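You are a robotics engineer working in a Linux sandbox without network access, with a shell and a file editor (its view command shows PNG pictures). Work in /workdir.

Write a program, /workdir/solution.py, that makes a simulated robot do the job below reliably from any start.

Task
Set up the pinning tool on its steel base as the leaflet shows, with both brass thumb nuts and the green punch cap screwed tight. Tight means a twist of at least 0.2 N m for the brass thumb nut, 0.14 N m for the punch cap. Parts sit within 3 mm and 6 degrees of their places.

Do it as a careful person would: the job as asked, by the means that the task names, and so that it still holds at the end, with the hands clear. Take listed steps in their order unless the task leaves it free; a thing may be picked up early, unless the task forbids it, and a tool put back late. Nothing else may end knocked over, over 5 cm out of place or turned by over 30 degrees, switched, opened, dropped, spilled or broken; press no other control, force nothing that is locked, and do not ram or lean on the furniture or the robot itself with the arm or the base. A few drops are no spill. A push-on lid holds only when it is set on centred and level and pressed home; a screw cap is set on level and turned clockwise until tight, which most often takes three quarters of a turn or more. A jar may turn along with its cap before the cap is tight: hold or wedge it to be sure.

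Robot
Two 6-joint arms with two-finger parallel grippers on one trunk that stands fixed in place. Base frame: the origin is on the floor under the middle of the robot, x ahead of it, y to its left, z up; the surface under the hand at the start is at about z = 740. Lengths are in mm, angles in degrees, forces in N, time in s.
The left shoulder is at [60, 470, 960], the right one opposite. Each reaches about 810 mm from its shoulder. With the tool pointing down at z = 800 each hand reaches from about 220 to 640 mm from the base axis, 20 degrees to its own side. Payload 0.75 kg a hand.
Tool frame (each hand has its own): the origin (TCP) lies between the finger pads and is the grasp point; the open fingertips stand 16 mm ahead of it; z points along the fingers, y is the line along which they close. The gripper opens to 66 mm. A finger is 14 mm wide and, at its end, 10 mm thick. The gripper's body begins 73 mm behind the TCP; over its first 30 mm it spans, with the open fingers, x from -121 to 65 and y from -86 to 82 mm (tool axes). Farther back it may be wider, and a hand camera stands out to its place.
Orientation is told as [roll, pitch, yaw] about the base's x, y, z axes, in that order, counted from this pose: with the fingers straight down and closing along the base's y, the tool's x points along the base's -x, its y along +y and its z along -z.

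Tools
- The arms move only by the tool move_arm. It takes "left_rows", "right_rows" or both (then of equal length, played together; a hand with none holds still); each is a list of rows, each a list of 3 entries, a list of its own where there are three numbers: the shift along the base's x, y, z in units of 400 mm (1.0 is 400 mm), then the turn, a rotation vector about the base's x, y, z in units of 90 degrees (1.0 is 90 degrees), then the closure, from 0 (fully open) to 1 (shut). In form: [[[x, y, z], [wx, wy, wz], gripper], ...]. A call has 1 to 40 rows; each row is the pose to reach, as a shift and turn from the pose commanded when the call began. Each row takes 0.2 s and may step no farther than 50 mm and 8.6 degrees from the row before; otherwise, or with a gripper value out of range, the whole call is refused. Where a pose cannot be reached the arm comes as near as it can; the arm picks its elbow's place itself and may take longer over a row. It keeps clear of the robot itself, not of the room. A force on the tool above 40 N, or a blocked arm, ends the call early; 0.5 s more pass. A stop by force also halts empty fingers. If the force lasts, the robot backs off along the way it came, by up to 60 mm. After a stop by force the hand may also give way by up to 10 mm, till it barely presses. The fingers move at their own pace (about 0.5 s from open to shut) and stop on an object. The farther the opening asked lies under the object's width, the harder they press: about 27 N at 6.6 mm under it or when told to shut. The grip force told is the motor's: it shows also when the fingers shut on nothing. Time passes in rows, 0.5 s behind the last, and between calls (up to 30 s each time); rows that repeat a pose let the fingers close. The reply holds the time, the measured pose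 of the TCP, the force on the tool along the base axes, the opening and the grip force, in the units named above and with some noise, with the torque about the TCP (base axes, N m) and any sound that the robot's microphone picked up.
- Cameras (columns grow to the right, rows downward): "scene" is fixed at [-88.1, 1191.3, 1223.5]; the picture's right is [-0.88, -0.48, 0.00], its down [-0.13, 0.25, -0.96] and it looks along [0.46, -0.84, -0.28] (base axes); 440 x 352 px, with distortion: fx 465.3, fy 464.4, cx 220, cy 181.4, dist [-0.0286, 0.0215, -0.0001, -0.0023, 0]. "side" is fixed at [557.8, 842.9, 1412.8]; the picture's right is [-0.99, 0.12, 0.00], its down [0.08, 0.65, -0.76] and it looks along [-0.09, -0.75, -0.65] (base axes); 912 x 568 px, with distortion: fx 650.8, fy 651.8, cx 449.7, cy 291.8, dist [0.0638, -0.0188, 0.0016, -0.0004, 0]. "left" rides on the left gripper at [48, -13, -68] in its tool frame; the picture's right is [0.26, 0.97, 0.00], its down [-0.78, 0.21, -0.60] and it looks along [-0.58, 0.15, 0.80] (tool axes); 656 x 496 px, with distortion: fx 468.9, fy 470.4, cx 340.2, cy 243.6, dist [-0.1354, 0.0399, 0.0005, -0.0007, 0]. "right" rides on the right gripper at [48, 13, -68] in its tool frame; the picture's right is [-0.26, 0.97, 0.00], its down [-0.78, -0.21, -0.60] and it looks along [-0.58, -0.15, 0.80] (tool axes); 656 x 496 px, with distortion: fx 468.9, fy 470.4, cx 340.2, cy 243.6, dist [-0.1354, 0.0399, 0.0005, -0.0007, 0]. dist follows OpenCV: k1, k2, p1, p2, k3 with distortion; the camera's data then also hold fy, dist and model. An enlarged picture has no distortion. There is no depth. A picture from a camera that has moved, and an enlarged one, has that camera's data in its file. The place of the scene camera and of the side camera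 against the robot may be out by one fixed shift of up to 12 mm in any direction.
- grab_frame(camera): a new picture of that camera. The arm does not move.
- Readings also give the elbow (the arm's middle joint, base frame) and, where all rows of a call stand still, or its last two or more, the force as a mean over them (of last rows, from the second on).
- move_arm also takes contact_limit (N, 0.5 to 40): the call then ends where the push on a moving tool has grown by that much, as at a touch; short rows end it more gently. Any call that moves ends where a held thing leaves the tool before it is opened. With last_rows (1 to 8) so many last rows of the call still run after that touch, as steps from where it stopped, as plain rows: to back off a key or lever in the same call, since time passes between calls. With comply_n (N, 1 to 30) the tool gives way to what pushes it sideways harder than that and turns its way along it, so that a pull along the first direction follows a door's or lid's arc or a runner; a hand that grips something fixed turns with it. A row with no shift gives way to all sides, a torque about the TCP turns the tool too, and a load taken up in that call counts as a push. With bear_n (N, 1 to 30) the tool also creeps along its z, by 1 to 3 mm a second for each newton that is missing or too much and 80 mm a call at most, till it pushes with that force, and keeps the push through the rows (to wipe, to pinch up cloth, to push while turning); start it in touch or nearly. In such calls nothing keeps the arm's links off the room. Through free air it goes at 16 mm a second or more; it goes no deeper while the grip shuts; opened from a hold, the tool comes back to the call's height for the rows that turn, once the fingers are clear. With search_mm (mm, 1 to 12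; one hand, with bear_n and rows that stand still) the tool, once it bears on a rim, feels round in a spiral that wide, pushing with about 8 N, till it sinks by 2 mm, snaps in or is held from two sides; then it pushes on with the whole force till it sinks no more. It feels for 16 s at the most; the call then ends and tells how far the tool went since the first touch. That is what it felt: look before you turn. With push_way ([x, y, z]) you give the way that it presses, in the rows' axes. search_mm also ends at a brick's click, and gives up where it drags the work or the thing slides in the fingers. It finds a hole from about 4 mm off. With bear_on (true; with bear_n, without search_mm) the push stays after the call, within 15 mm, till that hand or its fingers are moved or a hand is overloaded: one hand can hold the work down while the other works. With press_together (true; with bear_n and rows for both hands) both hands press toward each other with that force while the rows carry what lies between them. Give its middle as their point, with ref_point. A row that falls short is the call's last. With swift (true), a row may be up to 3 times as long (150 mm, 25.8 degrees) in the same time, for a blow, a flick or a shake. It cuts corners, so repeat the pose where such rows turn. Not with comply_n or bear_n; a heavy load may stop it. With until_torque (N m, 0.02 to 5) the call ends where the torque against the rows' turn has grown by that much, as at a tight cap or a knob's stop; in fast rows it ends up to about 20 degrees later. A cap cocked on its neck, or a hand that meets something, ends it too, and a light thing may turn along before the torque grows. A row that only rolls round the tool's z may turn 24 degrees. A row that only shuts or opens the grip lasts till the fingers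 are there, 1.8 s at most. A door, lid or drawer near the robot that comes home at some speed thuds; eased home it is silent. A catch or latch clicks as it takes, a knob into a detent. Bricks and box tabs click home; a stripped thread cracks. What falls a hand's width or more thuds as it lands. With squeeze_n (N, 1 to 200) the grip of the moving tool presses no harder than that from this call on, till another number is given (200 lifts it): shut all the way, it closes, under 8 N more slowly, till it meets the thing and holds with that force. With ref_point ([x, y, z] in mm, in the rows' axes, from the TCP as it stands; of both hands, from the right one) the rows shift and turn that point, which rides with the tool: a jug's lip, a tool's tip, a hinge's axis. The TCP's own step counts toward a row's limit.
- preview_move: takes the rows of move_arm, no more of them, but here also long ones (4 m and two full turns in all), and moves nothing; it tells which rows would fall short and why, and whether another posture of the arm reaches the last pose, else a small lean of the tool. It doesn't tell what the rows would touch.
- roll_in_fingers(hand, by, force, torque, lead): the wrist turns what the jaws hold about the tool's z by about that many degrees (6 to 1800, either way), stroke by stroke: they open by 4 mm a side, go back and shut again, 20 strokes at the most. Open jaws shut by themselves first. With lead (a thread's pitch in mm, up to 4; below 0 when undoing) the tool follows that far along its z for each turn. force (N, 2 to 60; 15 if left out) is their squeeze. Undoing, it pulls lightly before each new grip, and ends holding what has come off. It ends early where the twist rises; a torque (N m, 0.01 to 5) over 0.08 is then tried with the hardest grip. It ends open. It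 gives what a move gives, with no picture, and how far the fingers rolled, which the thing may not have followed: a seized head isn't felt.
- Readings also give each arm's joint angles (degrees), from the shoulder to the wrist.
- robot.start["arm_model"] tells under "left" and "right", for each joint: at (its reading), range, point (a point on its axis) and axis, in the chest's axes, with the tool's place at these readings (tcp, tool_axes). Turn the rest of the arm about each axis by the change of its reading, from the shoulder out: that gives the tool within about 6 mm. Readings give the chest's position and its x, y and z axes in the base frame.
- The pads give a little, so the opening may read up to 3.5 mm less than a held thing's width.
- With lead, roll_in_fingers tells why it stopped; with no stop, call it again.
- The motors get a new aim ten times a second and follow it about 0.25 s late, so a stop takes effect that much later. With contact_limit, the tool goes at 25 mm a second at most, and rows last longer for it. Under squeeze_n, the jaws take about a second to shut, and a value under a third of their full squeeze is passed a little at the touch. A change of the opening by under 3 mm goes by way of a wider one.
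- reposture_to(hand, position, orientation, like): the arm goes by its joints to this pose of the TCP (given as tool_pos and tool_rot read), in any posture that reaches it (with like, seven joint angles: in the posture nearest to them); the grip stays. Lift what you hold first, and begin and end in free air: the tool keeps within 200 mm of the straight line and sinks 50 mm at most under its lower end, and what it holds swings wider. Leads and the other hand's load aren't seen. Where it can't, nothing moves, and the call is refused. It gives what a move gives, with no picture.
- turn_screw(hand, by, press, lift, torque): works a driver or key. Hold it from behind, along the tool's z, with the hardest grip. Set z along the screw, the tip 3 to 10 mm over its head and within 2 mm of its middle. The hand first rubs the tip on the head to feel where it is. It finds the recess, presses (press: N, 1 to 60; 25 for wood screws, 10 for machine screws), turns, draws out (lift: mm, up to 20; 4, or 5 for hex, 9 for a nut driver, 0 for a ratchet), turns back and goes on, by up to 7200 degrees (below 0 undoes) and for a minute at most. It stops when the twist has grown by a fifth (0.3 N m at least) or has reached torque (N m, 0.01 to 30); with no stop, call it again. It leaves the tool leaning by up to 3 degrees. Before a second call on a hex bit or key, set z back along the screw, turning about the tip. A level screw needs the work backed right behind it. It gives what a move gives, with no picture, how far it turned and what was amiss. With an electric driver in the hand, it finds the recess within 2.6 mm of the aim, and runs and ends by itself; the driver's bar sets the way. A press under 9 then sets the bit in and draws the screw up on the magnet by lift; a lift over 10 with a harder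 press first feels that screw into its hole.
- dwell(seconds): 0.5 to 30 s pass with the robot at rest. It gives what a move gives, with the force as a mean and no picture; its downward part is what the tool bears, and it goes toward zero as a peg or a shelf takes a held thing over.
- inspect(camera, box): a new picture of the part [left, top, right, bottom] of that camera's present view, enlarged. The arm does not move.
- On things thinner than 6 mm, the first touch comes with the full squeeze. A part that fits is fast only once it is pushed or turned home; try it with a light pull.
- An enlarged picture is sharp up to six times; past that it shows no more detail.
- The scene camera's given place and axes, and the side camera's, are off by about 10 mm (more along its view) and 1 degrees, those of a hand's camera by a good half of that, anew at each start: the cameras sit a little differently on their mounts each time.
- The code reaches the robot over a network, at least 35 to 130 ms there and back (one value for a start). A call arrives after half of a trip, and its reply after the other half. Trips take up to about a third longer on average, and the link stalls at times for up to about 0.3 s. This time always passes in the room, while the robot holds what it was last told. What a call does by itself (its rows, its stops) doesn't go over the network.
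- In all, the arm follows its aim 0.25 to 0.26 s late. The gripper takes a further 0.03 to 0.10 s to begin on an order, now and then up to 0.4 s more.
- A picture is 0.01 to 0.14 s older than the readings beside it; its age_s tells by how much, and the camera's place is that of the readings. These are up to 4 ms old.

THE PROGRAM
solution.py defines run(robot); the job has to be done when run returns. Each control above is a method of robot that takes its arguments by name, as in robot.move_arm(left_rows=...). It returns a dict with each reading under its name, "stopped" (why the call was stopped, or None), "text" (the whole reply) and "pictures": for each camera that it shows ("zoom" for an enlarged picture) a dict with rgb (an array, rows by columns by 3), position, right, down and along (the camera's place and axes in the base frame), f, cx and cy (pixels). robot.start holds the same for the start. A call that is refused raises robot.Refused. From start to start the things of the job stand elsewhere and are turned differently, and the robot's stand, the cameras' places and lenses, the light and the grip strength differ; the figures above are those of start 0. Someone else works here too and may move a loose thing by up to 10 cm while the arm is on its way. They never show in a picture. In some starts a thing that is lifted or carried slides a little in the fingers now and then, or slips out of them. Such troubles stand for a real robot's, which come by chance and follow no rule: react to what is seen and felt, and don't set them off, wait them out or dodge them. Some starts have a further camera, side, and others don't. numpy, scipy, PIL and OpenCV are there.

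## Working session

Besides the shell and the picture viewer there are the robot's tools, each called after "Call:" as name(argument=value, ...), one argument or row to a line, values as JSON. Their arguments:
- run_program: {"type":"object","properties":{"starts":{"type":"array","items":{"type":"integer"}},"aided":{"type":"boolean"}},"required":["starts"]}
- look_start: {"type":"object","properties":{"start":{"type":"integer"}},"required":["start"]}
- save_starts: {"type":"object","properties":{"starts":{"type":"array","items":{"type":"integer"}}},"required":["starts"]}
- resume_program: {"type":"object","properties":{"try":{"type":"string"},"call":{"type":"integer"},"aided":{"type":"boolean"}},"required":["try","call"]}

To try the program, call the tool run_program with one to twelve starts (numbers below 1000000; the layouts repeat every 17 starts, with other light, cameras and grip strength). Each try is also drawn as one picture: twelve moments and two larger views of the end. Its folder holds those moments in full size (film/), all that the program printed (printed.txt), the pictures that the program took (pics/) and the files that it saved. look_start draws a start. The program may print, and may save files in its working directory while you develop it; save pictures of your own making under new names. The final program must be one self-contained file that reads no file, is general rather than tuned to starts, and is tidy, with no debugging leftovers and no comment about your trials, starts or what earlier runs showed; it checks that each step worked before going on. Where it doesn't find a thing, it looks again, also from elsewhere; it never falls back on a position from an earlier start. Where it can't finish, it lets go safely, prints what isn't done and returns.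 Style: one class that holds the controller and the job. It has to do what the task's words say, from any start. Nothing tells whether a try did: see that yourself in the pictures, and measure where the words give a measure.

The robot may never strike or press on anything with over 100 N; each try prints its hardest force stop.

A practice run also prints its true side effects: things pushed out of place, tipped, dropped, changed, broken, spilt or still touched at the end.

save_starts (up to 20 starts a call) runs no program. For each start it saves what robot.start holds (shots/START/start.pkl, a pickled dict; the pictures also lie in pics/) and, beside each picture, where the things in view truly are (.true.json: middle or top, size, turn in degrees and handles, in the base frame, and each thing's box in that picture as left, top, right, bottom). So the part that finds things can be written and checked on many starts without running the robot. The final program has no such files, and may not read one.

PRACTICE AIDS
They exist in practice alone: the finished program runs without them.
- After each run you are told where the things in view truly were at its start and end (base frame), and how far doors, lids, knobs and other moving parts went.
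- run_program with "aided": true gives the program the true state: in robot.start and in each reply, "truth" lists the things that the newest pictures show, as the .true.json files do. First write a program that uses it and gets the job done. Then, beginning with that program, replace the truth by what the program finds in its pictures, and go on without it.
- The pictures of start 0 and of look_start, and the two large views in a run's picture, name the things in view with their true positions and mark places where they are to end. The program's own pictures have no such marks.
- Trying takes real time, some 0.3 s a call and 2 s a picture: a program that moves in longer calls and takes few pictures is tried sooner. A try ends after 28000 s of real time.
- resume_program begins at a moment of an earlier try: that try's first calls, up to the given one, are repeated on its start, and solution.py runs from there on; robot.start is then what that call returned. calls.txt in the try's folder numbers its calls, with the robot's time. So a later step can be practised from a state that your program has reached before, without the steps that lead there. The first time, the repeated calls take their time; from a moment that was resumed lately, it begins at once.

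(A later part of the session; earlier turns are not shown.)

```bash
cd /workdir; cat src/c_pictures.py src/d_job.py
```

```text
# ---------------------------------------------------------------- pictures

GOOD_FIT = 0.5


def camera_pose(picture):
    left, _, right = np.linalg.svd(np.array([picture["right"], picture["down"], picture["along"]], float).T)
    T = pose(picture["position"])
    T[:3, :3] = left @ right
    return T


def edge_field(rgb):
    """The colour structure tensor, scaled by the local brightness."""
    image = cv2.GaussianBlur(rgb.astype(np.float32), (0, 0), 0.8)
    gx, gy = cv2.Scharr(image, -1, 1, 0) / 32, cv2.Scharr(image, -1, 0, 1) / 32
    total = np.ones((1, 3), np.float32)
    scale = (cv2.GaussianBlur(cv2.transform(image, total / 3), (0, 0), 8) + 40) ** -2
    return cv2.merge([cv2.transform(product, total) * scale for product in (gx * gx, gx * gy, gy * gy)])


def project(view, points):
    plane = points[..., :2] / np.maximum(points[..., 2:], 1.0)
    a, b = plane[..., 0], plane[..., 1]
    k1, k2, p1, p2 = view.dist[:4]
    r2 = np.minimum(a * a + b * b, 2.0)
    gain = 1 + k1 * r2 + k2 * r2 * r2
    bent = [a * gain + 2 * p1 * a * b + p2 * (r2 + 2 * a * a), b * gain + p1 * (r2 + 2 * b * b) + 2 * p2 * a * b]
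    return np.stack(bent, -1) * view.focal + view.centre


def rays(view, pixels):
    points = np.c_[(pixels - view.centre) / view.focal, np.ones(len(pixels))]
    for _ in range(6):
        points[:, :2] += (pixels - project(view, points)) / view.focal
    return points


def in_picture(view, pixels, border=3):
    return ((pixels > border) & (pixels < view.size - 1 - border)).all(-1)


def edge_strength(view, pixels, normals, interpolation=cv2.INTER_CUBIC):
    """Contrast across the given normals at pixels of the form (edge point, sample, 2)."""
    field = cv2.remap(view.field, pixels.astype(np.float32), None, interpolation)
    a, b = normals[..., :1], normals[..., 1:]
    across = field[..., 0] * a * a + 2 * field[..., 1] * a * b + field[..., 2] * b * b
    return np.sqrt(np.maximum(3 * across - 2 * (field[..., 0] + field[..., 2]), 0))


def nearby_edges(view, pixels, normals, reach):
    """Offsets and qualities of the four strongest edges along each normal."""
    steps = np.arange(-reach - 1, reach + 1.01, 0.5)
    strength = edge_strength(view, pixels[:, None] + steps[:, None] * normals[:, None], normals)
    before, middle, after = strength[:, :-2], strength[:, 1:-1], strength[:, 2:]
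    peaks = np.where((middle > before) & (middle >= after), middle, 0)
    best = np.argsort(-peaks, 1)[:, :4]
    before, peaks, after = (np.take_along_axis(array, best, 1) for array in (before, peaks, after))
    fine = 0.25 * (before - after) / np.minimum(before - 2 * peaks + after, -1e-9) * (peaks > 0)
    return steps[1:-1][best] + fine, np.clip((peaks - 0.012) / 0.05, 0, 1)


def trace(view, form, C, covered):
    """The outline of a shape at the camera-frame pose C, as far as the picture can show it."""
    points, stretches = outline(form, inv(C)[:3, 3])
    seen = apply(C, points)
    pixels = project(view, seen)
    tangents = project(view, apply(C, points + stretches)) - pixels
    lengths = norm(tangents) + 1e-9
    keep = in_picture(view, pixels) & (seen[:, 2] > 20)
    keep[keep] = ~covered(seen[keep])
    normals = np.c_[tangents[:, 1], -tangents[:, 0]] / lengths[:, None]
    return Record(points=points[keep], pixels=pixels[keep], normals=normals[keep], lengths=lengths[keep],
                  share=keep.sum() / max(len(keep), 1))


def pixel_rates(view, C, line):
    """How far each outline point moves along its normal for a twist of the shape."""
    seen = apply(C, line.points)
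    rates = np.stack([((project(view, seen + 0.05 * axis) - line.pixels) * line.normals).sum(1) / 0.05
                      for axis in C[:3, :3].T], 1)
    return np.c_[rates, np.cross(line.points, rates)]


def coarse_offsets(view, line, rates, covariance, window):
    """Searches shifts and the two next likeliest deformations for the best lie of an outline."""
    values, vectors = np.linalg.eigh(covariance)
    modes = rates @ vectors * np.sqrt(np.maximum(values, 0))
    modes -= line.normals @ np.linalg.lstsq(line.normals, modes, rcond=None)[0]
    modes, sizes, _ = np.linalg.svd(modes / np.sqrt(len(modes)), full_matrices=False)
    modes *= np.sqrt(len(modes))
    amounts = [np.linspace(-2.2, 2.2, 2 * min(int(size / 1.5), 5) + 1) * size * (size > 1.5) for size in sizes[:2]]
    steps = np.arange(-window, window + 1, max(2, window / 22))
    shifts = np.stack(np.meshgrid(steps, steps), -1).reshape(-1, 2)
    every = slice(None, None, len(modes) // 70 + 1)
    soft = Record(field=cv2.GaussianBlur(view.field, (0, 0), 1.8) * 2) if window > 25 else view
    best = (-1, None)
    for bend in (a * modes[:, 0] + b * modes[:, 1] for a in amounts[0] for b in amounts[1]):
        pixels = (line.pixels + bend[:, None] * line.normals)[every, None] + shifts
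        strength = np.minimum(edge_strength(soft, pixels, line.normals[every], cv2.INTER_LINEAR) / 0.07, 1)
        support = np.average(strength, 0, line.lengths[every]) - 0.05 * norm(shifts) / window
        if support.max() > best[0]:
            best = (support.max(), bend + line.normals @ shifts[support.argmax()])
    return best[1]


def fit(view, form, expected, covariance, covered):
    """Fits a shape to the edges near its expected camera-frame pose; None if it is out of sight."""
    C, line = expected, trace(view, form, expected, covered)
    if len(line.points) < 12:
        return None
    rates = pixel_rates(view, C, line)
    reach = np.clip(2.5 * np.sqrt(np.percentile(((rates @ covariance) * rates).sum(1), 80)), 3, 80)
    if reach > 8:
        wanted = coarse_offsets(view, line, rates, covariance, reach)
        C = C @ twist(np.linalg.solve(covariance @ rates.T @ rates + np.eye(6), covariance @ rates.T @ wanted))
        reach = np.clip(np.ptp(line.pixels, axis=0).max() / 12, 4, min(reach, 16))
    for reach in np.geomspace(reach, 2, 2 + int(reach > 4) + int(reach > 8)):
        line = trace(view, form, C, covered)
        if len(line.points) < 12:
            return None
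        offsets, quality = nearby_edges(view, line.pixels, line.normals, reach)
        rates, moved, step = pixel_rates(view, C, line), untwist(inv(expected) @ C), np.zeros(6)
        for scale in np.geomspace(reach * 0.6, max(reach * 0.25, 0.6), 6):
            miss = offsets - (rates @ step)[:, None]
            belief = quality * np.exp(-0.5 * (miss / scale) ** 2)
            belief /= belief.sum(1, keepdims=True) + 0.25
            # Errors of neighbouring edge points are alike: 10 pixels of edge count as one reading.
            weighted = rates.T * np.minimum(line.lengths / 10, 1) / scale**2
            information = (weighted * belief.sum(1)) @ rates
            pull = weighted @ (belief * offsets).sum(1) + information @ moved
            step = np.linalg.solve(covariance @ information + np.eye(6), covariance @ pull) - moved
        C = C @ twist(step)
    support = (quality * np.exp(-0.5 * (miss / 0.9) ** 2)).max(1)
    return Record(pose=C, score=np.average(support, weights=line.lengths), share=line.share, line=line,
                  length=line.lengths.sum(), information=information, pull=pull)


def edge_pixels(view):
    """The crests of the picture's edges, and a neighbour along the edge for each."""
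    xx, xy, yy = cv2.split(view.field)
    strength = np.sqrt(np.hypot(xx - yy, 2 * xy))
    rows, columns = np.nonzero(strength[2:-2, 2:-2] > 0.028)
    rows, columns = rows + 2, columns + 2
    angle = 0.5 * np.arctan2(2 * xy[rows, columns], (xx - yy)[rows, columns])
    du, dv = np.round(np.cos(angle)).astype(int), np.round(np.sin(angle)).astype(int)
    crest = strength[rows, columns] > np.maximum(strength[rows + dv, columns + du], strength[rows - dv, columns - du])
    pixels = np.c_[columns, rows][crest].astype(float)
    return pixels, pixels + np.c_[-np.sin(angle), np.cos(angle)][crest]


HUES = {"orange": (-15, 27), "yellow": (27, 75), "green": (75, 165), "mat": (165, 208), "blue": (208, 255)}


def colour_masks(rgb):
    hue, saturation, value = cv2.split(cv2.cvtColor(cv2.blur(rgb, (2, 2)).astype(np.float32), cv2.COLOR_RGB2HSV))
    hue = (hue + 15) % 360 - 15
    vivid = (saturation > 0.24) & (saturation * value > 11)
    masks = {name: vivid & (hue >= low) & (hue < high) for name, (low, high) in HUES.items()}
    masks["grey"], masks["brass"] = ~vivid, vivid & (hue > 15) & (hue < 140)
    return masks


def vote(form, rest, edges, count):
    """The likeliest table poses of a shape with their tallies, by letting level edges vote for place and turn."""
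    if len(edges.foot) < 10:
        return []
    points, stretches = outline(form, apply(inv(rest), np.array([[1.0, 2, 3000]]))[0])
    points, stretches = apply(rest, points), stretches @ rest[:3, :3].T
    level = np.abs(stretches[:, 2]) < 0.2 * norm(stretches)
    every = slice(None, None, level.sum() // 70 + 1)
    points, stretches = points[level][every], stretches[level][every]
    cell = np.clip(form.radius / 18, 2.5, 5)
    turns = 1 if form.round and abs(rest[2, 2]) > 0.9 else int(np.clip(form.radius * 1.5, 36, 72))
    hits = edges.foot[:, None] + edges.slope[:, None] * points[:, 2:]
    yaw = edges.angle[:, None] - np.arctan2(stretches[:, 1], stretches[:, 0])
    arm = (points[:, 0] + 1j * points[:, 1]) * np.exp(1j * yaw)
    arm = np.stack([arm.real, arm.imag], -1)
    low = edges.foot.min(0) - 30
    size = ((edges.foot.max(0) + 30 - low) / cell).astype(int) + 1
    outward = (points[:, :2] - points[:, :2].mean(0)) / np.ptp(points[:, :2], axis=0)
    sides = np.round(np.arctan2(outward[:, 1], outward[:, 0]) * 2 / np.pi) % 4
    centres, angles = np.stack([hits - arm, hits + arm]), np.stack([yaw, yaw + np.pi])
    index = np.clip(np.round((centres - low) / cell).astype(int), 0, size - 1)
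    flat = (np.round(angles / (2 * np.pi) * turns).astype(int) % turns * size[0] + index[..., 0]) * size[1]
    flat, tally = flat + index[..., 1], np.zeros((turns, *size), np.float32)
    # The four sides of the shape are counted apart, so that one long line cannot outvote a whole outline.
    for side in (sides == number for number in np.unique(sides)):
        votes = np.zeros((turns, *size), np.float32)
        np.add.at(votes.ravel(), flat[..., side].ravel(), np.float32(1 / side.sum()))
        for layer in votes:
            cv2.GaussianBlur(layer, (3, 3), 0, layer)
        for k in range(turns):
            tally[k] += np.sqrt(np.sqrt(2 * votes[k] + votes[k - 1] + votes[(k + 1) % turns]))
    found = []
    for _ in range(count):
        k, i, j = np.unravel_index(tally.argmax(), tally.shape)
        found.append((tally.max(), pose([*(low + cell * np.array([i, j])), 0]) @ spin(Z, 360 * k / turns) @ rest))
        near = round(max(8, form.radius / 4) / cell)
        tally[np.arange(k - 3, k + 4) % turns, max(i - near, 0):i + near + 1, max(j - near, 0):j + near + 1] = 0
    return found


# ---------------------------------------------------------------- what the parts are and where they go

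KINDS = {"leaflet": (1, "grey"), "rack": (1, "blue"), "base": (1, "grey"), "nest": (1, "orange"),
         "bush": (1, "brass"), "clamp": (2, "grey"), "nut": (2, "brass"), "pillar": (2, "grey"),
         "spring": (2, "yellow"), "bar": (1, "grey"), "punch": (1, "grey"), "cap": (1, "green")}
LANDMARKS = ("base", "rack", "bar", "nest")
SMALL_PARTS = ("spring", "cap", "nut", "bush", "clamp", "punch")
UPRIGHT = np.eye(4)


def tipped(kind, axis, degrees):
    """The pose in which a part, tipped by this angle, rests on the table with its middle over the origin."""
    form, T = SHAPES[kind], spin(axis, degrees)
    return pose([*-apply(T, form.middle[None])[0, :2], -apply(T, form.edges[:, :3])[:, 2].min()]) @ T


# How a thing can rest on the table; the first way is the one in which it is laid out.
RESTS = {kind: [UPRIGHT] for kind in KINDS}
RESTS.update({kind: [tipped(kind, axis, degrees) for degrees in angles] for kind, axis, angles in (
    ("bush", Y, (0, 90)), ("clamp", X, (0, 90)), ("nut", Y, (0, 90, 180, 44)), ("pillar", Y, (90, 0)),
    ("spring", Y, (0, 90)), ("punch", Y, (82.2, 180, 0)), ("cap", Y, (0, 90)))})
REVERSIBLE = ("bush", "pillar", "spring")

# Ways to hold a part: the point held, the closing axis (None: any across a round part), the
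# width there, how far the fingertips go below that point, and a penalty.
GRIPS = {
    "nest": [((x, 0, 7), Y, 58, 5, abs(x) / 4) for x in (0, -24, 24)],
    "bush": [((0, 0, 19.5), None, 16, 5.5, 0), ((0, 0, 12), None, 16, 3, 4), ((0, 0, 12), Z, 24, 3, 4)],
    "clamp": [((0, 0, 5.5), Y, 20, 4, 0), ((0, 0, 5.5), X, 44, 4, 1)],
    "nut": [((0, 0, 9.5), None, 27.6, 6.5, 0)],
    "pillar": [((0, 0, 62), None, 12, 14, 0), ((0, 0, 76), None, 12, 8, 4)],
    "spring": [((0, 0, 29), None, 21.8, 12, 0), ((0, 0, 33), None, 21.8, 4, 4)],
    "bar": [((0, 0, 8), Y, 44, 6, 0), ((0, -8, 20), None, 20, 4.5, 12)],
    "punch": [((0, 0, 40), None, 14.8, 6, 0)],
    "cap": [((0, 0, 14), None, 31.6, 9, 0)],
}
LEANS = np.arange(-44, 53, 4)
PAD = np.array([(x, 0, z) for x in np.linspace(-6, 8, 8) for z in np.linspace(-10, 16, 27)])
STANDOFF, RELEASE = 50, 9
SYMMETRIES = {kind: np.array([spin(Z, yaw) for yaw in range(0, 360, 15 if form.round else 180 if kind == "clamp" else 360)])
              for kind, form in SHAPES.items()}

# The leaflet's steps: the kind of part, what it sits on and its place there, how far above that
# place it meets each pin or hole, and how far above it the part is let go.
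STEPS = [Record(kind=kind, support=support, place=(x, y, z), entries=entries, release=release)
         for kind, support, xs, y, z, entries, release in (
             ("nest", "base", [0], -3, 20, [9.7], 0),
             ("bush", "nest", [0], 17, 0, [12], 0),
             ("clamp", "base", [-56, 56], -22, 32, [24], 0),
             ("nut", "base", [-56, 56], -22, 41, [15], 7),
             ("pillar", "base", [-68, 68], 22, 5, [15], 0),
             ("spring", "base", [-68, 68], 22, 20, [70], 0),
             ("bar", "base", [0], 22, 60, [30], 0),
             ("punch", "bar", [0], -8, -10, [34], 7),
             ("cap", "bar", [0], -8, 14, [20, 10], 4.5))
         for x in xs]
SCREWS = {"nut": Record(point=(0, 0, 13.5), dip=6, width=27.6, opening=43, tight=0.2),
          "cap": Record(point=(0, 0, 17), dip=9, width=31.6, opening=47, tight=0.14)}
PATIENCE = 8

# Hand poses for looking over the table: x, y toward the arm's own side, z, yaw and lean in degrees.
SURVEYS = [[(330, 560, 970, -85, 0), (570, 580, 965, -85, 0), (480, 400, 970, -5, 0), (520, 280, 955, -150, 0),
            (420, 330, 960, -85, 0), (430, 160, 965, -20, -5), (350, 120, 960, -75, 0)],
           [(330, 480, 965, 0, -10), (560, 500, 955, -20, 5), (560, 420, 955, -120, 0), (400, 560, 960, -120, 0),
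            (280, 300, 965, 0, -12), (520, 200, 955, -70, 5), (280, 110, 965, -10, -12), (400, 250, 955, 80, 0)]]
PARK = (300, 540, 1020, 0, 0)


class Trouble(Exception):
    """A step did not go as planned."""


class PinningToolJob:
    """Controller for both arms, the estimate of the scene, and the steps of the leaflet."""

    def __init__(self, robot):
        self.robot = robot
        self.table = 740.0
        self.arms, self.views, self.guesses, self.planned = {}, [], [], []
        for index, hand in enumerate(HANDS):
            tool = self.tool_reading(robot.start, hand)
            mount = inv(tool) @ camera_pose(robot.start["pictures"][hand])
            q = inverse(hand, tool)
            self.arms[hand] = Record(q=q, aim=q, command=q, q_seen=q, bias=np.zeros(6),
                                     closure=0.0, width=OPEN, told_mount=mount, mount=mount, offset=np.zeros(6),
                                     wander=np.zeros(6), slot=1 + 18 * index, held=None, parked=False,
                                     synced=False, angles=robot.start[hand + "_joint angles"], force=np.zeros(3),
                                     mishaps=[])
        self.things = [Record(name=f"{kind} {number + 1}" if count > 1 else kind, kind=kind, form=SHAPES[kind],
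                              pose=None, holder=None, placed=None, score=0, doubted=False,
                              whereabouts=np.array([430, 0, self.table]))
                       for kind, (count, _) in KINDS.items() for number in range(count)]
        for index, thing in enumerate(self.things):
            thing.slot = slice(37 + 6 * index, 43 + 6 * index)
        self.reset_covariance()

    def of(self, kind):
        return [thing for thing in self.things if thing.kind == kind]

    def known(self):
        return [thing for thing in self.things if thing.pose is not None]

    def log(self, *words):
        pass

    # ------------------------------------------------------------ the estimate

    def reset_covariance(self):
        """State: table height; per arm joint offsets, their wander and the camera mount; all things."""
        arm = np.r_[np.radians([1.5, 1.2, 1.2, 3, 2, 2]), [WANDER] * 6, [0.4] * 3, [0.15 * DEG] * 3]
        self.covariance = np.diag(np.r_[0.5, arm, arm, np.zeros(6 * len(self.things))] ** 2)
        for thing in self.known():
            if thing.kind != "pillar":
                self.set_down(thing, thing.pose, spread(30, 0.1, 0.1, 5))

    def derive(self, thing, T, rates, covariance):
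        """Gives a thing a new pose, whose error follows the state by these rates and has a part of its own."""
        change = np.eye(len(self.covariance))
        change[thing.slot] = rates
        thing.pose, self.covariance = T, change @ self.covariance @ change.T
        self.covariance[thing.slot, thing.slot] += covariance

    def set_down(self, thing, T, covariance, support=None):
        """Sets a thing on the table or on a support, with an uncertainty told along the world's axes."""
        own, rates = own_axes(T), np.zeros((6, len(self.covariance)))
        if support is None:
            rates[:, 0] = own[:, 2]
        else:
            rates[:, support.slot] = adjoint(inv(T) @ support.pose)
        self.derive(thing, T, rates, own @ covariance @ own.T)
        if thing.kind == "rack":
            for pillar, x in zip(self.of("pillar"), (-58, 58)):
                self.set_down(pillar, T @ pose([x, 0, 6]), spread(0.3, 0.2, 0.6, 1), thing)

    def jog(self):
        """Work on the tool may have shifted the base, the bar or a single part a little, with what is on it."""
        fitted = [thing for thing in self.things if thing.placed]
        groups = [(thing, [], spread(0.2, 0.2, 0.5, 0.4)) for thing in fitted]
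        groups += [(self.of("base")[0], fitted, spread(0.6, 0, 0, 0.3))]
        groups += [(bar, [thing for thing in fitted if thing.placed.support == "bar"], spread(0.6, 0.2, 0, 0.3))
                   for bar in self.of("bar") if bar.placed]
        for carrier, riders, covariance in groups:
            rates = np.zeros((len(self.covariance), 6))
            for thing in (carrier, *riders):
                rates[thing.slot] = adjoint(inv(thing.pose) @ carrier.pose)
            self.covariance += rates @ covariance @ rates.T

    def tool(self, hand, q=None):
        """Where the tool truly is at these joint readings."""
        arm = self.arms[hand]
        return forward(hand, (arm.q if q is None else q) + arm.offset + arm.wander)

    def joints_for(self, hand, T):
        """The joint readings at which the tool truly has this pose."""
        return inverse(hand, T) - self.arms[hand].offset - self.arms[hand].wander

    def place_of(self, thing):
        return self.tool(thing.holder) @ thing.pose if thing.holder else thing.pose

    def on_tool(self, hand, q, frame):
        """The pose of a frame that rides with the tool, and how its error depends on the state."""
        arm = self.arms[hand]
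        tool, points, axes = chain(hand, q + arm.offset + arm.wander)
        joints = adjoint(inv(tool @ frame)) @ np.c_[np.cross(points, axes), axes].T
        rates = np.zeros((6, len(self.covariance)))
        rates[:, arm.slot:arm.slot + 12] = np.c_[joints, joints]
        return tool @ frame, rates

    def camera(self, view):
        arm = self.arms[view.hand]
        T, rates = self.on_tool(view.hand, view.q, arm.mount)
        rates[:, arm.slot + 12:arm.slot + 18] = np.eye(6)
        return T, rates

    def correct(self, rates, result):
        """Kalman update with the information that a fit has gained."""
        shared = self.covariance @ rates.T
        gain = shared @ inv(np.eye(6) + result.information @ rates @ shared)
        change = gain @ result.pull
        self.covariance -= gain @ result.information @ shared.T
        self.covariance = (self.covariance + self.covariance.T) / 2
        self.table += change[0]
        for arm in self.arms.values():
            offset, wander, mount = change[arm.slot:arm.slot + 18].reshape(3, 6)
            arm.offset, arm.wander, arm.mount = arm.offset + offset, arm.wander + wander, arm.mount @ twist(mount)
        for thing in self.known():
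            thing.pose = thing.pose @ twist(change[thing.slot])

    def let_wander(self, hand, q):
        """Part of the joints' error is new after a change of posture."""
        arm = self.arms[hand]
        kept = 0.95 * np.exp(-norm(q - arm.q_seen) / (30 * DEG))
        part = slice(arm.slot + 6, arm.slot + 12)
        self.covariance[part] *= kept
        self.covariance[:, part] *= kept
        self.covariance[part, part] += (1 - kept**2) * WANDER**2 * np.eye(6)
        arm.wander, arm.q_seen = arm.wander * kept, q

    # ------------------------------------------------------------ seeing

    def make_view(self, hand, picture):
        arm = self.arms[hand]
        return Record(hand=hand, width=arm.width, q=inverse(hand, camera_pose(picture) @ inv(arm.told_mount)),
                      field=edge_field(picture["rgb"]), colours=colour_masks(picture["rgb"]),
                      size=np.array(picture["rgb"].shape[1::-1]),
                      focal=np.array([picture["f"], picture.get("fy", picture["f"])]),
                      centre=np.array([picture["cx"], picture["cy"]]), dist=picture.get("dist", np.zeros(5)))

    def take_view(self, hand):
        view = self.make_view(hand, self.robot.grab_frame(camera=hand)["pictures"][hand])
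        self.arms[hand].q = view.q
        return view

    def cover(self, view, apart=(), margin=0.5):
        """A test of which camera-frame points lie behind the fingers or behind other things."""
        mount, camera = self.arms[view.hand].mount, self.camera(view)[0]
        others = [(thing.form, inv(thing.pose) @ (mount if thing.holder else camera)) for thing in self.known()
                  if all(thing is not other for other in apart) and thing.holder in (None, view.hand)]

        def covered(points):
            result = behind_fingers(view.width, mount[:3, 3], apply(mount, points), margin + 0.3)
            for form, T in others:
                local, eye = apply(T, points), T[:3, 3]
                near = norm(np.cross(local - eye, form.middle - eye)) < (form.radius + 4) * norm(local - eye)
                if near.any():
                    result[near] |= hidden(form.solids, eye, local[near], margin)
            return result
        return covered

    def expect(self, view, thing):
        """A thing's pose in the camera's frame, and how its error depends on the state."""
        arm = self.arms[view.hand]
        camera, rates = self.camera(view)
        if thing.holder:
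            camera, rates[:, arm.slot:arm.slot + 12] = arm.mount, 0
        C = inv(camera) @ thing.pose
        rates = -adjoint(inv(C)) @ rates
        rates[:, thing.slot] += np.eye(6)
        return C, rates

    def sight(self, view, thing, C, covariance):
        """The fit of a thing's shape, or None if too little of it can be in view."""
        middle = middle_of(thing.form, C)
        if (np.abs(middle[:2]) > middle[2] * np.array([0.9, 0.65]) + 1.4 * thing.form.radius).any():
            return None
        result = fit(view, thing.form, C, covariance, self.cover(view, [thing]))
        return result if result and result.length > 60 and (result.share > 0.3 or result.length > 400) else None

    def track(self, view, thing, doubts=()):
        """Refines a thing's pose in a view; a doubt (a wider spread) is taken up if the fit gains clearly by it."""
        C, rates = self.expect(view, thing)
        covariance = rates @ self.covariance @ rates.T
        best, taken = self.sight(view, thing, C, covariance), 0
        for doubt in doubts if best else ():
            result = self.sight(view, thing, C, covariance + doubt)
            if result and result.score > max(GOOD_FIT, best.score + 0.07):
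                self.log("doubt", thing.name, best and best.score, result.score, untwist(inv(C) @ result.pose) * [1, 1, 1, 57, 57, 57])
                best, taken = result, doubt
        thing.score = best.score if best else 0
        if thing.score > GOOD_FIT:
            self.covariance[thing.slot, thing.slot] += taken
            self.correct(rates, best)
            thing.doubted = False
        elif best and best.score < 0.3 and (best.share > 0.6 and best.length > 120 or best.length > 600):
            self.log("doubted", thing.name, best.score, best.share, best.length)
            thing.doubted = True

    def absorb(self, view, doubts=None):
        """Refines the estimate with every known thing in the view; doubts are given by name."""
        self.let_wander(view.hand, view.q)
        for thing in sorted(self.known(), key=lambda thing: (not thing.holder, -thing.form.radius)):
            thing.score = 0
            if thing.kind != "leaflet" and thing.holder in (None, view.hand):
                self.track(view, thing, (doubts or {}).get(thing.name, ()))

    def calibrate_mount(self, views):
        """Finds how a camera sits on its hand from the outline of the fingers."""
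        arm = self.arms[views[0].hand]
        doubt = adjoint(arm.told_mount) @ spread(5.5, 5.5, 0.6, 0.6) @ adjoint(arm.told_mount).T
        best = (0, arm.told_mount)
        for first in range(len(views)):
            C, covariance, scores = inv(arm.told_mount), doubt, []
            for view in views[first:] + views[:first]:
                result = fit(view, finger_outline(view.width, view.hand), C, covariance,
                             lambda points: np.zeros(len(points), bool))
                scores.append(result.score if result else 0)
                if scores[-1] > 0.6:
                    C, covariance = result.pose, inv(inv(covariance) + 0.2 * result.information)
            best = max(best, (np.mean(scores), inv(C)), key=lambda entry: entry[0])
            if min(scores) > 0.75:
                break
        arm.mount = best[1]
        return best[0]
```

```bash
cd /workdir; cat src/e_find.py
```

```text
    # ------------------------------------------------------------ finding things

    def explained(self, view, pixels, things):
        """Which of the pixels lie on the outlines of these things."""
        mask = np.zeros(view.size[::-1], np.uint8)
        for thing in things:
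            line = trace(view, thing.form, self.expect(view, thing)[0], self.cover(view, [thing]))
            half = line.normals[:, ::-1] * [-0.5, 0.5] * line.lengths[:, None]
            cv2.polylines(mask, list(np.stack([line.pixels - half, line.pixels + half], 1).astype(np.int32)), 0, 1, 6)
        return mask[pixels[:, 1].astype(int), pixels[:, 0].astype(int)] > 0

    def loose_edges(self, views, apart=(), around=None):
        """By colour, the edges that no known thing explains, as rays and directions over the table.

        They are taken from the bare mat, or from the whole of a circle (middle, radius), large things included.
        """
        rows, large = [], [thing for thing in self.known() if around and thing.kind in LANDMARKS and not thing.holder]
        for view in views:
            pixels, neighbours = edge_pixels(view)
            near = {name: cv2.blur(mask.astype(np.float32), (41, 41) if name == "mat" else (7, 7))[
                pixels[:, 1].astype(int), pixels[:, 0].astype(int)] > 0.15 for name, mask in view.colours.items()}
            camera, ray = self.camera(view)[0], rays(view, pixels)
            way = ray @ camera[:3, :3].T
            depth = (self.table - camera[2, 3]) / np.minimum(way[:, 2], -0.05)
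            foot, slope = camera[:2, 3] + way[:, :2] * depth[:, None], way[:, :2] / way[:, 2:]
            along = np.cross(np.cross(ray, rays(view, neighbours)) @ camera[:3, :3].T, Z)
            keep = near["mat"]
            if around:
                height = np.clip(((around[0][:2] - foot) * slope).sum(1) / norm(slope) ** 2, 0, 85)[:, None]
                keep = (norm(foot + slope * height - around[0][:2]) < around[1]) & ~self.explained(view, pixels, large)
            keep &= (depth < 520) & (np.abs(foot - [520, 80]) < [380, 640]).all(1)
            keep[keep] = ~self.cover(view, [*apart, *large], 2.0)((ray * depth[:, None])[keep])
            rows.append(np.c_[foot, slope, np.arctan2(along[:, 1], along[:, 0]), depth,
                              np.transpose(list(near.values()))][keep])
        rows, edges = np.vstack(rows), {}
        for column, name in enumerate(views[0].colours):
            own = rows[rows[:, 6 + column] > 0]
            # Where edges crowd, as in clutter, each counts less, and most of them are left out.
            cells, crowd = tuple(((own[:, :2] - [140, -560]) / 5).astype(int).T), np.zeros((153, 257))
            np.add.at(crowd, cells, np.sqrt(own[:, 5]))
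            weight = np.sqrt(own[:, 5]) / (cv2.GaussianBlur(crowd, (0, 0), 4)[cells] + 20)
            marks = np.arange(0.5, weight.sum() - 1, max(weight.sum() / 6000, 0.1))
            chosen = own[np.searchsorted(np.cumsum(weight), marks)]
            edges[name] = Record(foot=chosen[:, :2], slope=chosen[:, 2:4], angle=chosen[:, 4])
        return edges

    @staticmethod
    def colour_share(view, kind, result):
        pixels = result.line.pixels
        inner = np.vstack([pixels + (pixels.mean(0) - pixels) * depth for depth in (0.1, 0.25)]).round().astype(int)
        return view.colours[KINDS[kind][1]][inner[:, 1], inner[:, 0]].mean()

    def judge(self, thing, T, views, tilted=False):
        """Tries a pose for a thing in several views; gives the support for it and the refined pose."""
        own, turn = adjoint(inv(T) @ pose(middle_of(thing.form, T))), min(8, 250 / thing.form.radius)
        covariance = own @ (spread(3, 3, turn, turn) if tilted else spread(3, 0.1, 0.1, turn)) @ own.T
        scores, weights, colours, first = [], [], [], None
        for view in sorted(views, key=lambda view: norm(self.camera(view)[0][:3, 3] - T[:3, 3])):
            camera, rates = self.camera(view)
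            C = inv(camera) @ T
            rates = adjoint(inv(C)) @ rates
            noise = rates @ self.covariance @ rates.T
            result = self.sight(view, thing, C, covariance + noise)
            if result is None or (not scores and result.share < 0.4):
                continue
            first = first or result
            scores.append(result.score)
            weights.append(result.share * np.sqrt(result.length))
            colours.append(self.colour_share(view, thing.kind, result))
            if result.score > 0.45:
                step = covariance @ inv(np.eye(6) + result.information @ (covariance + noise))
                T, covariance = T @ twist(step @ result.pull), covariance - step @ result.information @ covariance
            if len(scores) == 6 or (len(scores) == 2 and max(scores) < 0.4):
                break
        if not scores:
            return Record(thing=thing, pose=T, score=0, views=0, colour=0, share=0)
        return Record(thing=thing, pose=T, tilted=tilted, score=np.average(scores, weights=weights), views=len(scores),
                      colour=np.average(colours, weights=weights), share=first.share, seen=first.pose)

    def candidates(self, thing, views, edges, count):
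        """Judged poses for a thing that rests on the table as it was laid out."""
        peaks = vote(thing.form, RESTS[thing.kind][0], edges[KINDS[thing.kind][1]], count)
        return [self.judge(thing, raised(T, self.table), views) for _, T in peaks]

    def fallen_candidates(self, thing, views, voters, around):
        """Judged poses for a thing within a circle, any way up and on top of anything."""
        edges, finds = self.loose_edges(voters, around=around)[KINDS[thing.kind][1]], []
        for rest in RESTS[thing.kind]:
            peaks = [Record(tally=tally, height=height, pose=raised(T, self.table)) for height in range(0, 81, 10)
                     for tally, T in vote(thing.form, raised(rest, height), edges, 3)]
            peaks = [peak for peak in peaks if self.gap_below(thing, peak.pose) < 9]
            for peak in sorted(peaks, key=lambda peak: -peak.tally)[:5]:
                finds += [self.judge(thing, peak.pose, views, tilted) for tilted in (True, False)[:2 - bool(peak.height)]]
        return [found for found in finds if self.plausible(found)]

    def plausible(self, found):
        """Whether a find has the right colour, rests on something and is not a thing known already."""
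        middle = middle_of(found.thing.form, found.pose)
        lowest = apply(found.pose, found.thing.form.edges[:, :3])[:, 2].min()
        return (found.score > 0.42 and found.colour > 0.25 and lowest > self.table - 3.5
                and self.gap_below(found.thing, found.pose) < 6
                and all(norm(middle_of(other.form, self.place_of(other)) - middle) > 7 for other in self.known()))

    def gap_below(self, thing, T):
        """How far a thing at this pose is from touching the table or another thing."""
        return self.clearance(T[None], part_balls(thing.form) * [1, 1, 1, 0], [thing])[0]

    def mat_seen(self, views, places):
        """For places on the table: whether a view shows bare mat there, and whether any shows them at all."""
        points = np.c_[places, np.full(len(places), self.table)]
        bare, shown = np.zeros((2, len(points)), bool)
        for view in views:
            seen, mount = apply(inv(self.camera(view)[0]), points), self.arms[view.hand].mount
            pixels = project(view, seen)
            clear = in_picture(view, pixels) & (seen[:, 2] > 20) & (norm(seen) < 650)
            clear[clear] = ~behind_fingers(view.width, mount[:3, 3], apply(mount, seen[clear]))
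            mat = cv2.blur(view.colours["mat"].astype(np.float32), (5, 5)) > 0.9
            bare[clear] |= mat[pixels[clear, 1].round().astype(int), pixels[clear, 0].round().astype(int)]
            shown |= clear
        return bare, shown

    def remember(self, views):
        """Keeps of these views what tells where the mat is bare."""
        self.views += [Record(**{**vars(view), "field": None, "colours": {"mat": view.colours["mat"]}}) for view in views]

    def find_leaflet(self, views):
        """The standing leaflet covers an oblong of the mat that is bare in front and at both sides."""
        cell, grid = 4, np.mgrid[200:1000:4, -500:700:4]
        bare, shown = self.mat_seen(views, grid.reshape(2, -1).T)
        evidence = (1.5 * bare - 0.5 * shown).astype(np.float32).reshape(grid.shape[1:])
        offsets = np.mgrid[-65:66, -65:66] * cell
        best = (0.7, None)
        for yaw in np.arange(-20, 20.1, 1):
            depth, aside = np.tensordot(rot(-yaw * DEG * Z)[:2, :2], offsets, 1)
            inside = (depth > 0) & (depth < 100) & (np.abs(aside) < 210)
            around = (depth > -24) & (depth < 100) & (np.abs(aside) < 234) & ~inside
            kernel = around / around.sum() - 2 * inside / inside.sum()
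            match = cv2.filter2D(evidence, -1, kernel.astype(np.float32), borderType=cv2.BORDER_CONSTANT)
            if match.max() > best[0]:
                best = (match.max(), pose([*grid.reshape(2, -1)[:, match.argmax()], self.table]) @ spin(Z, yaw - 90))
        if best[1] is not None:
            self.set_down(self.of("leaflet")[0], best[1] @ spin(X, 54), spread(1, 1, 0.1, 0.1))

    def find_landmark(self, views):
        """Starts off an arm's calibration with one large thing, found in a single view."""
        best = Record(merit=0)
        for view in views:
            edges = self.loose_edges([view], self.things)
            for kind in LANDMARKS:
                for found in self.candidates(self.of(kind)[0], [view], edges, 2):
                    found.view, found.merit = view, found.score * found.share**0.5 * (found.colour > 0.4)
                    best = max(best, found, key=lambda entry: entry.merit)
            if best.merit > 0.72:
                break
        if best.merit < 0.5:
            return 0
        if best.thing.pose is None:
            self.set_down(best.thing, best.pose, spread(40, 0.1, 0.1, 8))
        expected, rates = self.expect(best.view, best.thing)
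        information = inv(spread(1.5, 3, 1, 1))
        self.correct(rates, Record(information=information, pull=information @ untwist(inv(expected) @ best.seen)))
        for view in sorted(views, key=lambda view: norm(view.q - best.view.q)):
            self.absorb(view)
        return best.merit

    def missing(self, kinds):
        return [thing for thing in self.things if thing.pose is None and thing.kind in kinds]

    def find_things(self, views, voters, kinds):
        """Looks for the missing things of these kinds; the best supported find claims its place first."""
        wanted = {thing.kind: thing for thing in self.missing(kinds)}
        if not wanted:
            return
        edges = self.loose_edges(voters)
        finds = [found for kind, thing in wanted.items()
                 for found in self.candidates(thing, views, edges, 3 if kind in LANDMARKS else 6)]
        for found in sorted(finds, key=lambda found: -found.score):
            missing = self.missing([found.thing.kind])
            middle = middle_of(found.thing.form, found.pose)[None]
            free = all(distance(other.form.solids, apply(inv(other.pose), middle))[0] > 9 for other in self.known())
            if missing and free and found.score > 0.42 and found.colour > 0.4:
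                self.log('find', found.thing.kind, found.pose[:2, 3], found.score, found.colour, found.views)
                if found.score > 0.56 and found.views > 1:
                    self.set_down(missing[0], found.pose, spread(2, 0.1, 0.1, min(3, 100 / found.thing.form.radius)))
                else:
                    self.guesses.append(found)
        self.guesses = [found for found in self.guesses if self.missing([found.thing.kind])]

    def interpret(self, views):
        """Finds what is still missing in a set of views, refining the calibration as things turn up."""
        by_hand = [[view for view in views if view.hand == hand] for hand in HANDS]
        for voters in (views, *by_hand, views):
            for kinds in (LANDMARKS, SMALL_PARTS):
                before = len(self.known())
                if voters:
                    self.find_things(views, voters, kinds)
                if len(self.known()) > before:
                    for view in views:
                        self.absorb(view)

    def survey(self):
        """Looks over the table with both hands till every thing is found and both arms are calibrated."""
        views, started = [], set()
        for number, poses in enumerate(SURVEYS):
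            for hand in HANDS:
                own = []
                for entry in poses:
                    self.travel(hand, self.mirrored(hand, entry), OPEN)
                    own.append(self.take_view(hand))
                if number == 0:
                    self.set_fingers(hand, 26)
                    self.log("mount", self.calibrate_mount([own[0], self.take_view(hand), own[3], own[4]]))
                if hand in started or self.find_landmark(own[::-1]):
                    started.add(hand)
                views += own
            usable = [view for view in views if view.hand in started]
            if usable:
                self.find_leaflet(usable)
                self.interpret(usable)
                self.reset_covariance()
                for view in sorted(usable, key=lambda view: abs(self.camera(view)[0][1, 3])):
                    self.absorb(view)
                self.find_leaflet(usable)
            if len(started) == 2 and not self.missing(KINDS):
                break
        self.remember(views)
        self.log("survey", [thing.name for thing in self.missing(KINDS)], [np.degrees(arm.offset) for arm in self.arms.values()])
        if len(started) < 2 or self.missing(["base", "leaflet"]):
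            raise Trouble("the base or the leaflet is not found")

    def stations(self, place, radius):
        """Hand poses from which a ball of this radius is in plain view, the easiest first, each from another side."""
        options, chosen = [], []
        for hand, reach in product(HANDS, radius + np.array([120, 160, 200])):
            eye, target = apply(self.arms[hand].mount, np.array([[0, 0, 0], [0, -0.15 * reach, reach]]))
            yaws, leans = np.reshape(np.meshgrid(range(0, 360, 15), (-12, 0, 15)), (2, -1))
            tools = np.array([pointing_down(place, yaw, lean) for yaw, lean in zip(yaws, leans)]) @ pose(-target)
            sight = np.linspace([*eye, 0], [*(target + (eye - target) * radius / reach), 0], 30)
            costs = self.pose_costs(hand, tools, OPEN, None) + reach / 10 + np.abs(leans) / 8
            costs += 20 * (self.clearance(tools, sight) < 0)
            costs[self.clearance(tools, hand_balls(hand, OPEN)) < 18] = np.inf
            options += [Record(hand=hand, tool=T, yaw=yaw, cost=cost) for T, yaw, cost in zip(tools, yaws, costs)]
        for likeness, option in product((0.6, 0.93), sorted(options, key=lambda option: option.cost)):
            if np.isfinite(option.cost) and all(np.cos((option.yaw - other.yaw) * DEG) < likeness for other in chosen):
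                chosen.append(option)
        return chosen

    def view_from(self, station):
        self.travel(station.hand, station.tool, OPEN)
        view = self.take_view(station.hand)
        self.absorb(view)
        return view

    def confirm(self, thing, T):
        """Looks closely, from two sides, at a place where the thing may be, and takes it up if it is there."""
        middle, self.planned = middle_of(thing.form, T), [Record(form=thing.form, pose=T, holder=None)]
        try:
            views = [self.view_from(station) for station in self.stations(middle, thing.form.radius)[:2]]
        finally:
            self.planned = []
        finds = self.fallen_candidates(thing, views, views, (middle, thing.form.radius + 25)) if views else []
        finds += filter(self.plausible, [self.judge(thing, T, views, tilted=True)])
        finds = [found for found in finds if found.score > (0.6 if found.views > 1 else 0.68)]
        self.log("confirm", thing.name, middle, len(views), [(*middle_of(thing.form, f.pose).round(), f.pose[2, 2].round(1), f.tilted, round(f.score, 2), round(f.colour, 2), f.views) for f in sorted(finds, key=lambda f: -f.score)[:3]])
        if finds:
            found = max(finds, key=lambda found: found.score - 0.06 * found.tilted)
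            self.set_down(thing, found.pose, spread(1.5, 1.5, 2, 2) if found.tilted else spread(1.5, 0.1, 0.1, 2))
        return bool(finds)

    def search(self, thing):
        """Looks again for a thing: where it was, then all round there, then over the whole table."""
        guesses = [found for found in self.guesses if found.thing.kind == thing.kind]
        if thing.pose is not None:
            guesses, thing.whereabouts = [Record(pose=thing.pose, score=1)], middle_of(thing.form, thing.pose)
        thing.pose, thing.doubted, views, tried = None, False, [], []
        rounds = [(station, (thing.whereabouts, 125)) for station in self.stations(thing.whereabouts, 115)[:4]]
        wider = [Record(hand=hand, tool=self.mirrored(hand, entry)) for hand in HANDS for entry in sum(SURVEYS, [])]
        wider = [(station, (apply(station.tool, np.array([[-110.0, 0, 220]]))[0], 190)) for station in wider]
        for station, around in rounds + sorted(wider, key=lambda entry: norm(entry[1][0] - thing.whereabouts)):
            for found in sorted(guesses, key=lambda found: -found.score):
                middle = middle_of(thing.form, found.pose)
                if found.score > 0.42 + 0.03 * len(tried) and all(norm(middle - place) > 20 for place in tried):
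                    tried.append(middle)
                    if self.confirm(thing, found.pose):
                        return
            views.append(self.view_from(station))
            self.remember(views[-1:])
            if len(views) > 1:
                guesses = self.fallen_candidates(thing, views[-8:], views[-3:], around)
                self.log("guesses", [(*middle_of(thing.form, f.pose).round(), f.pose[2, 2].round(1), round(f.score, 2), f.views) for f in sorted(guesses, key=lambda f: -f.score)[:4]])
```

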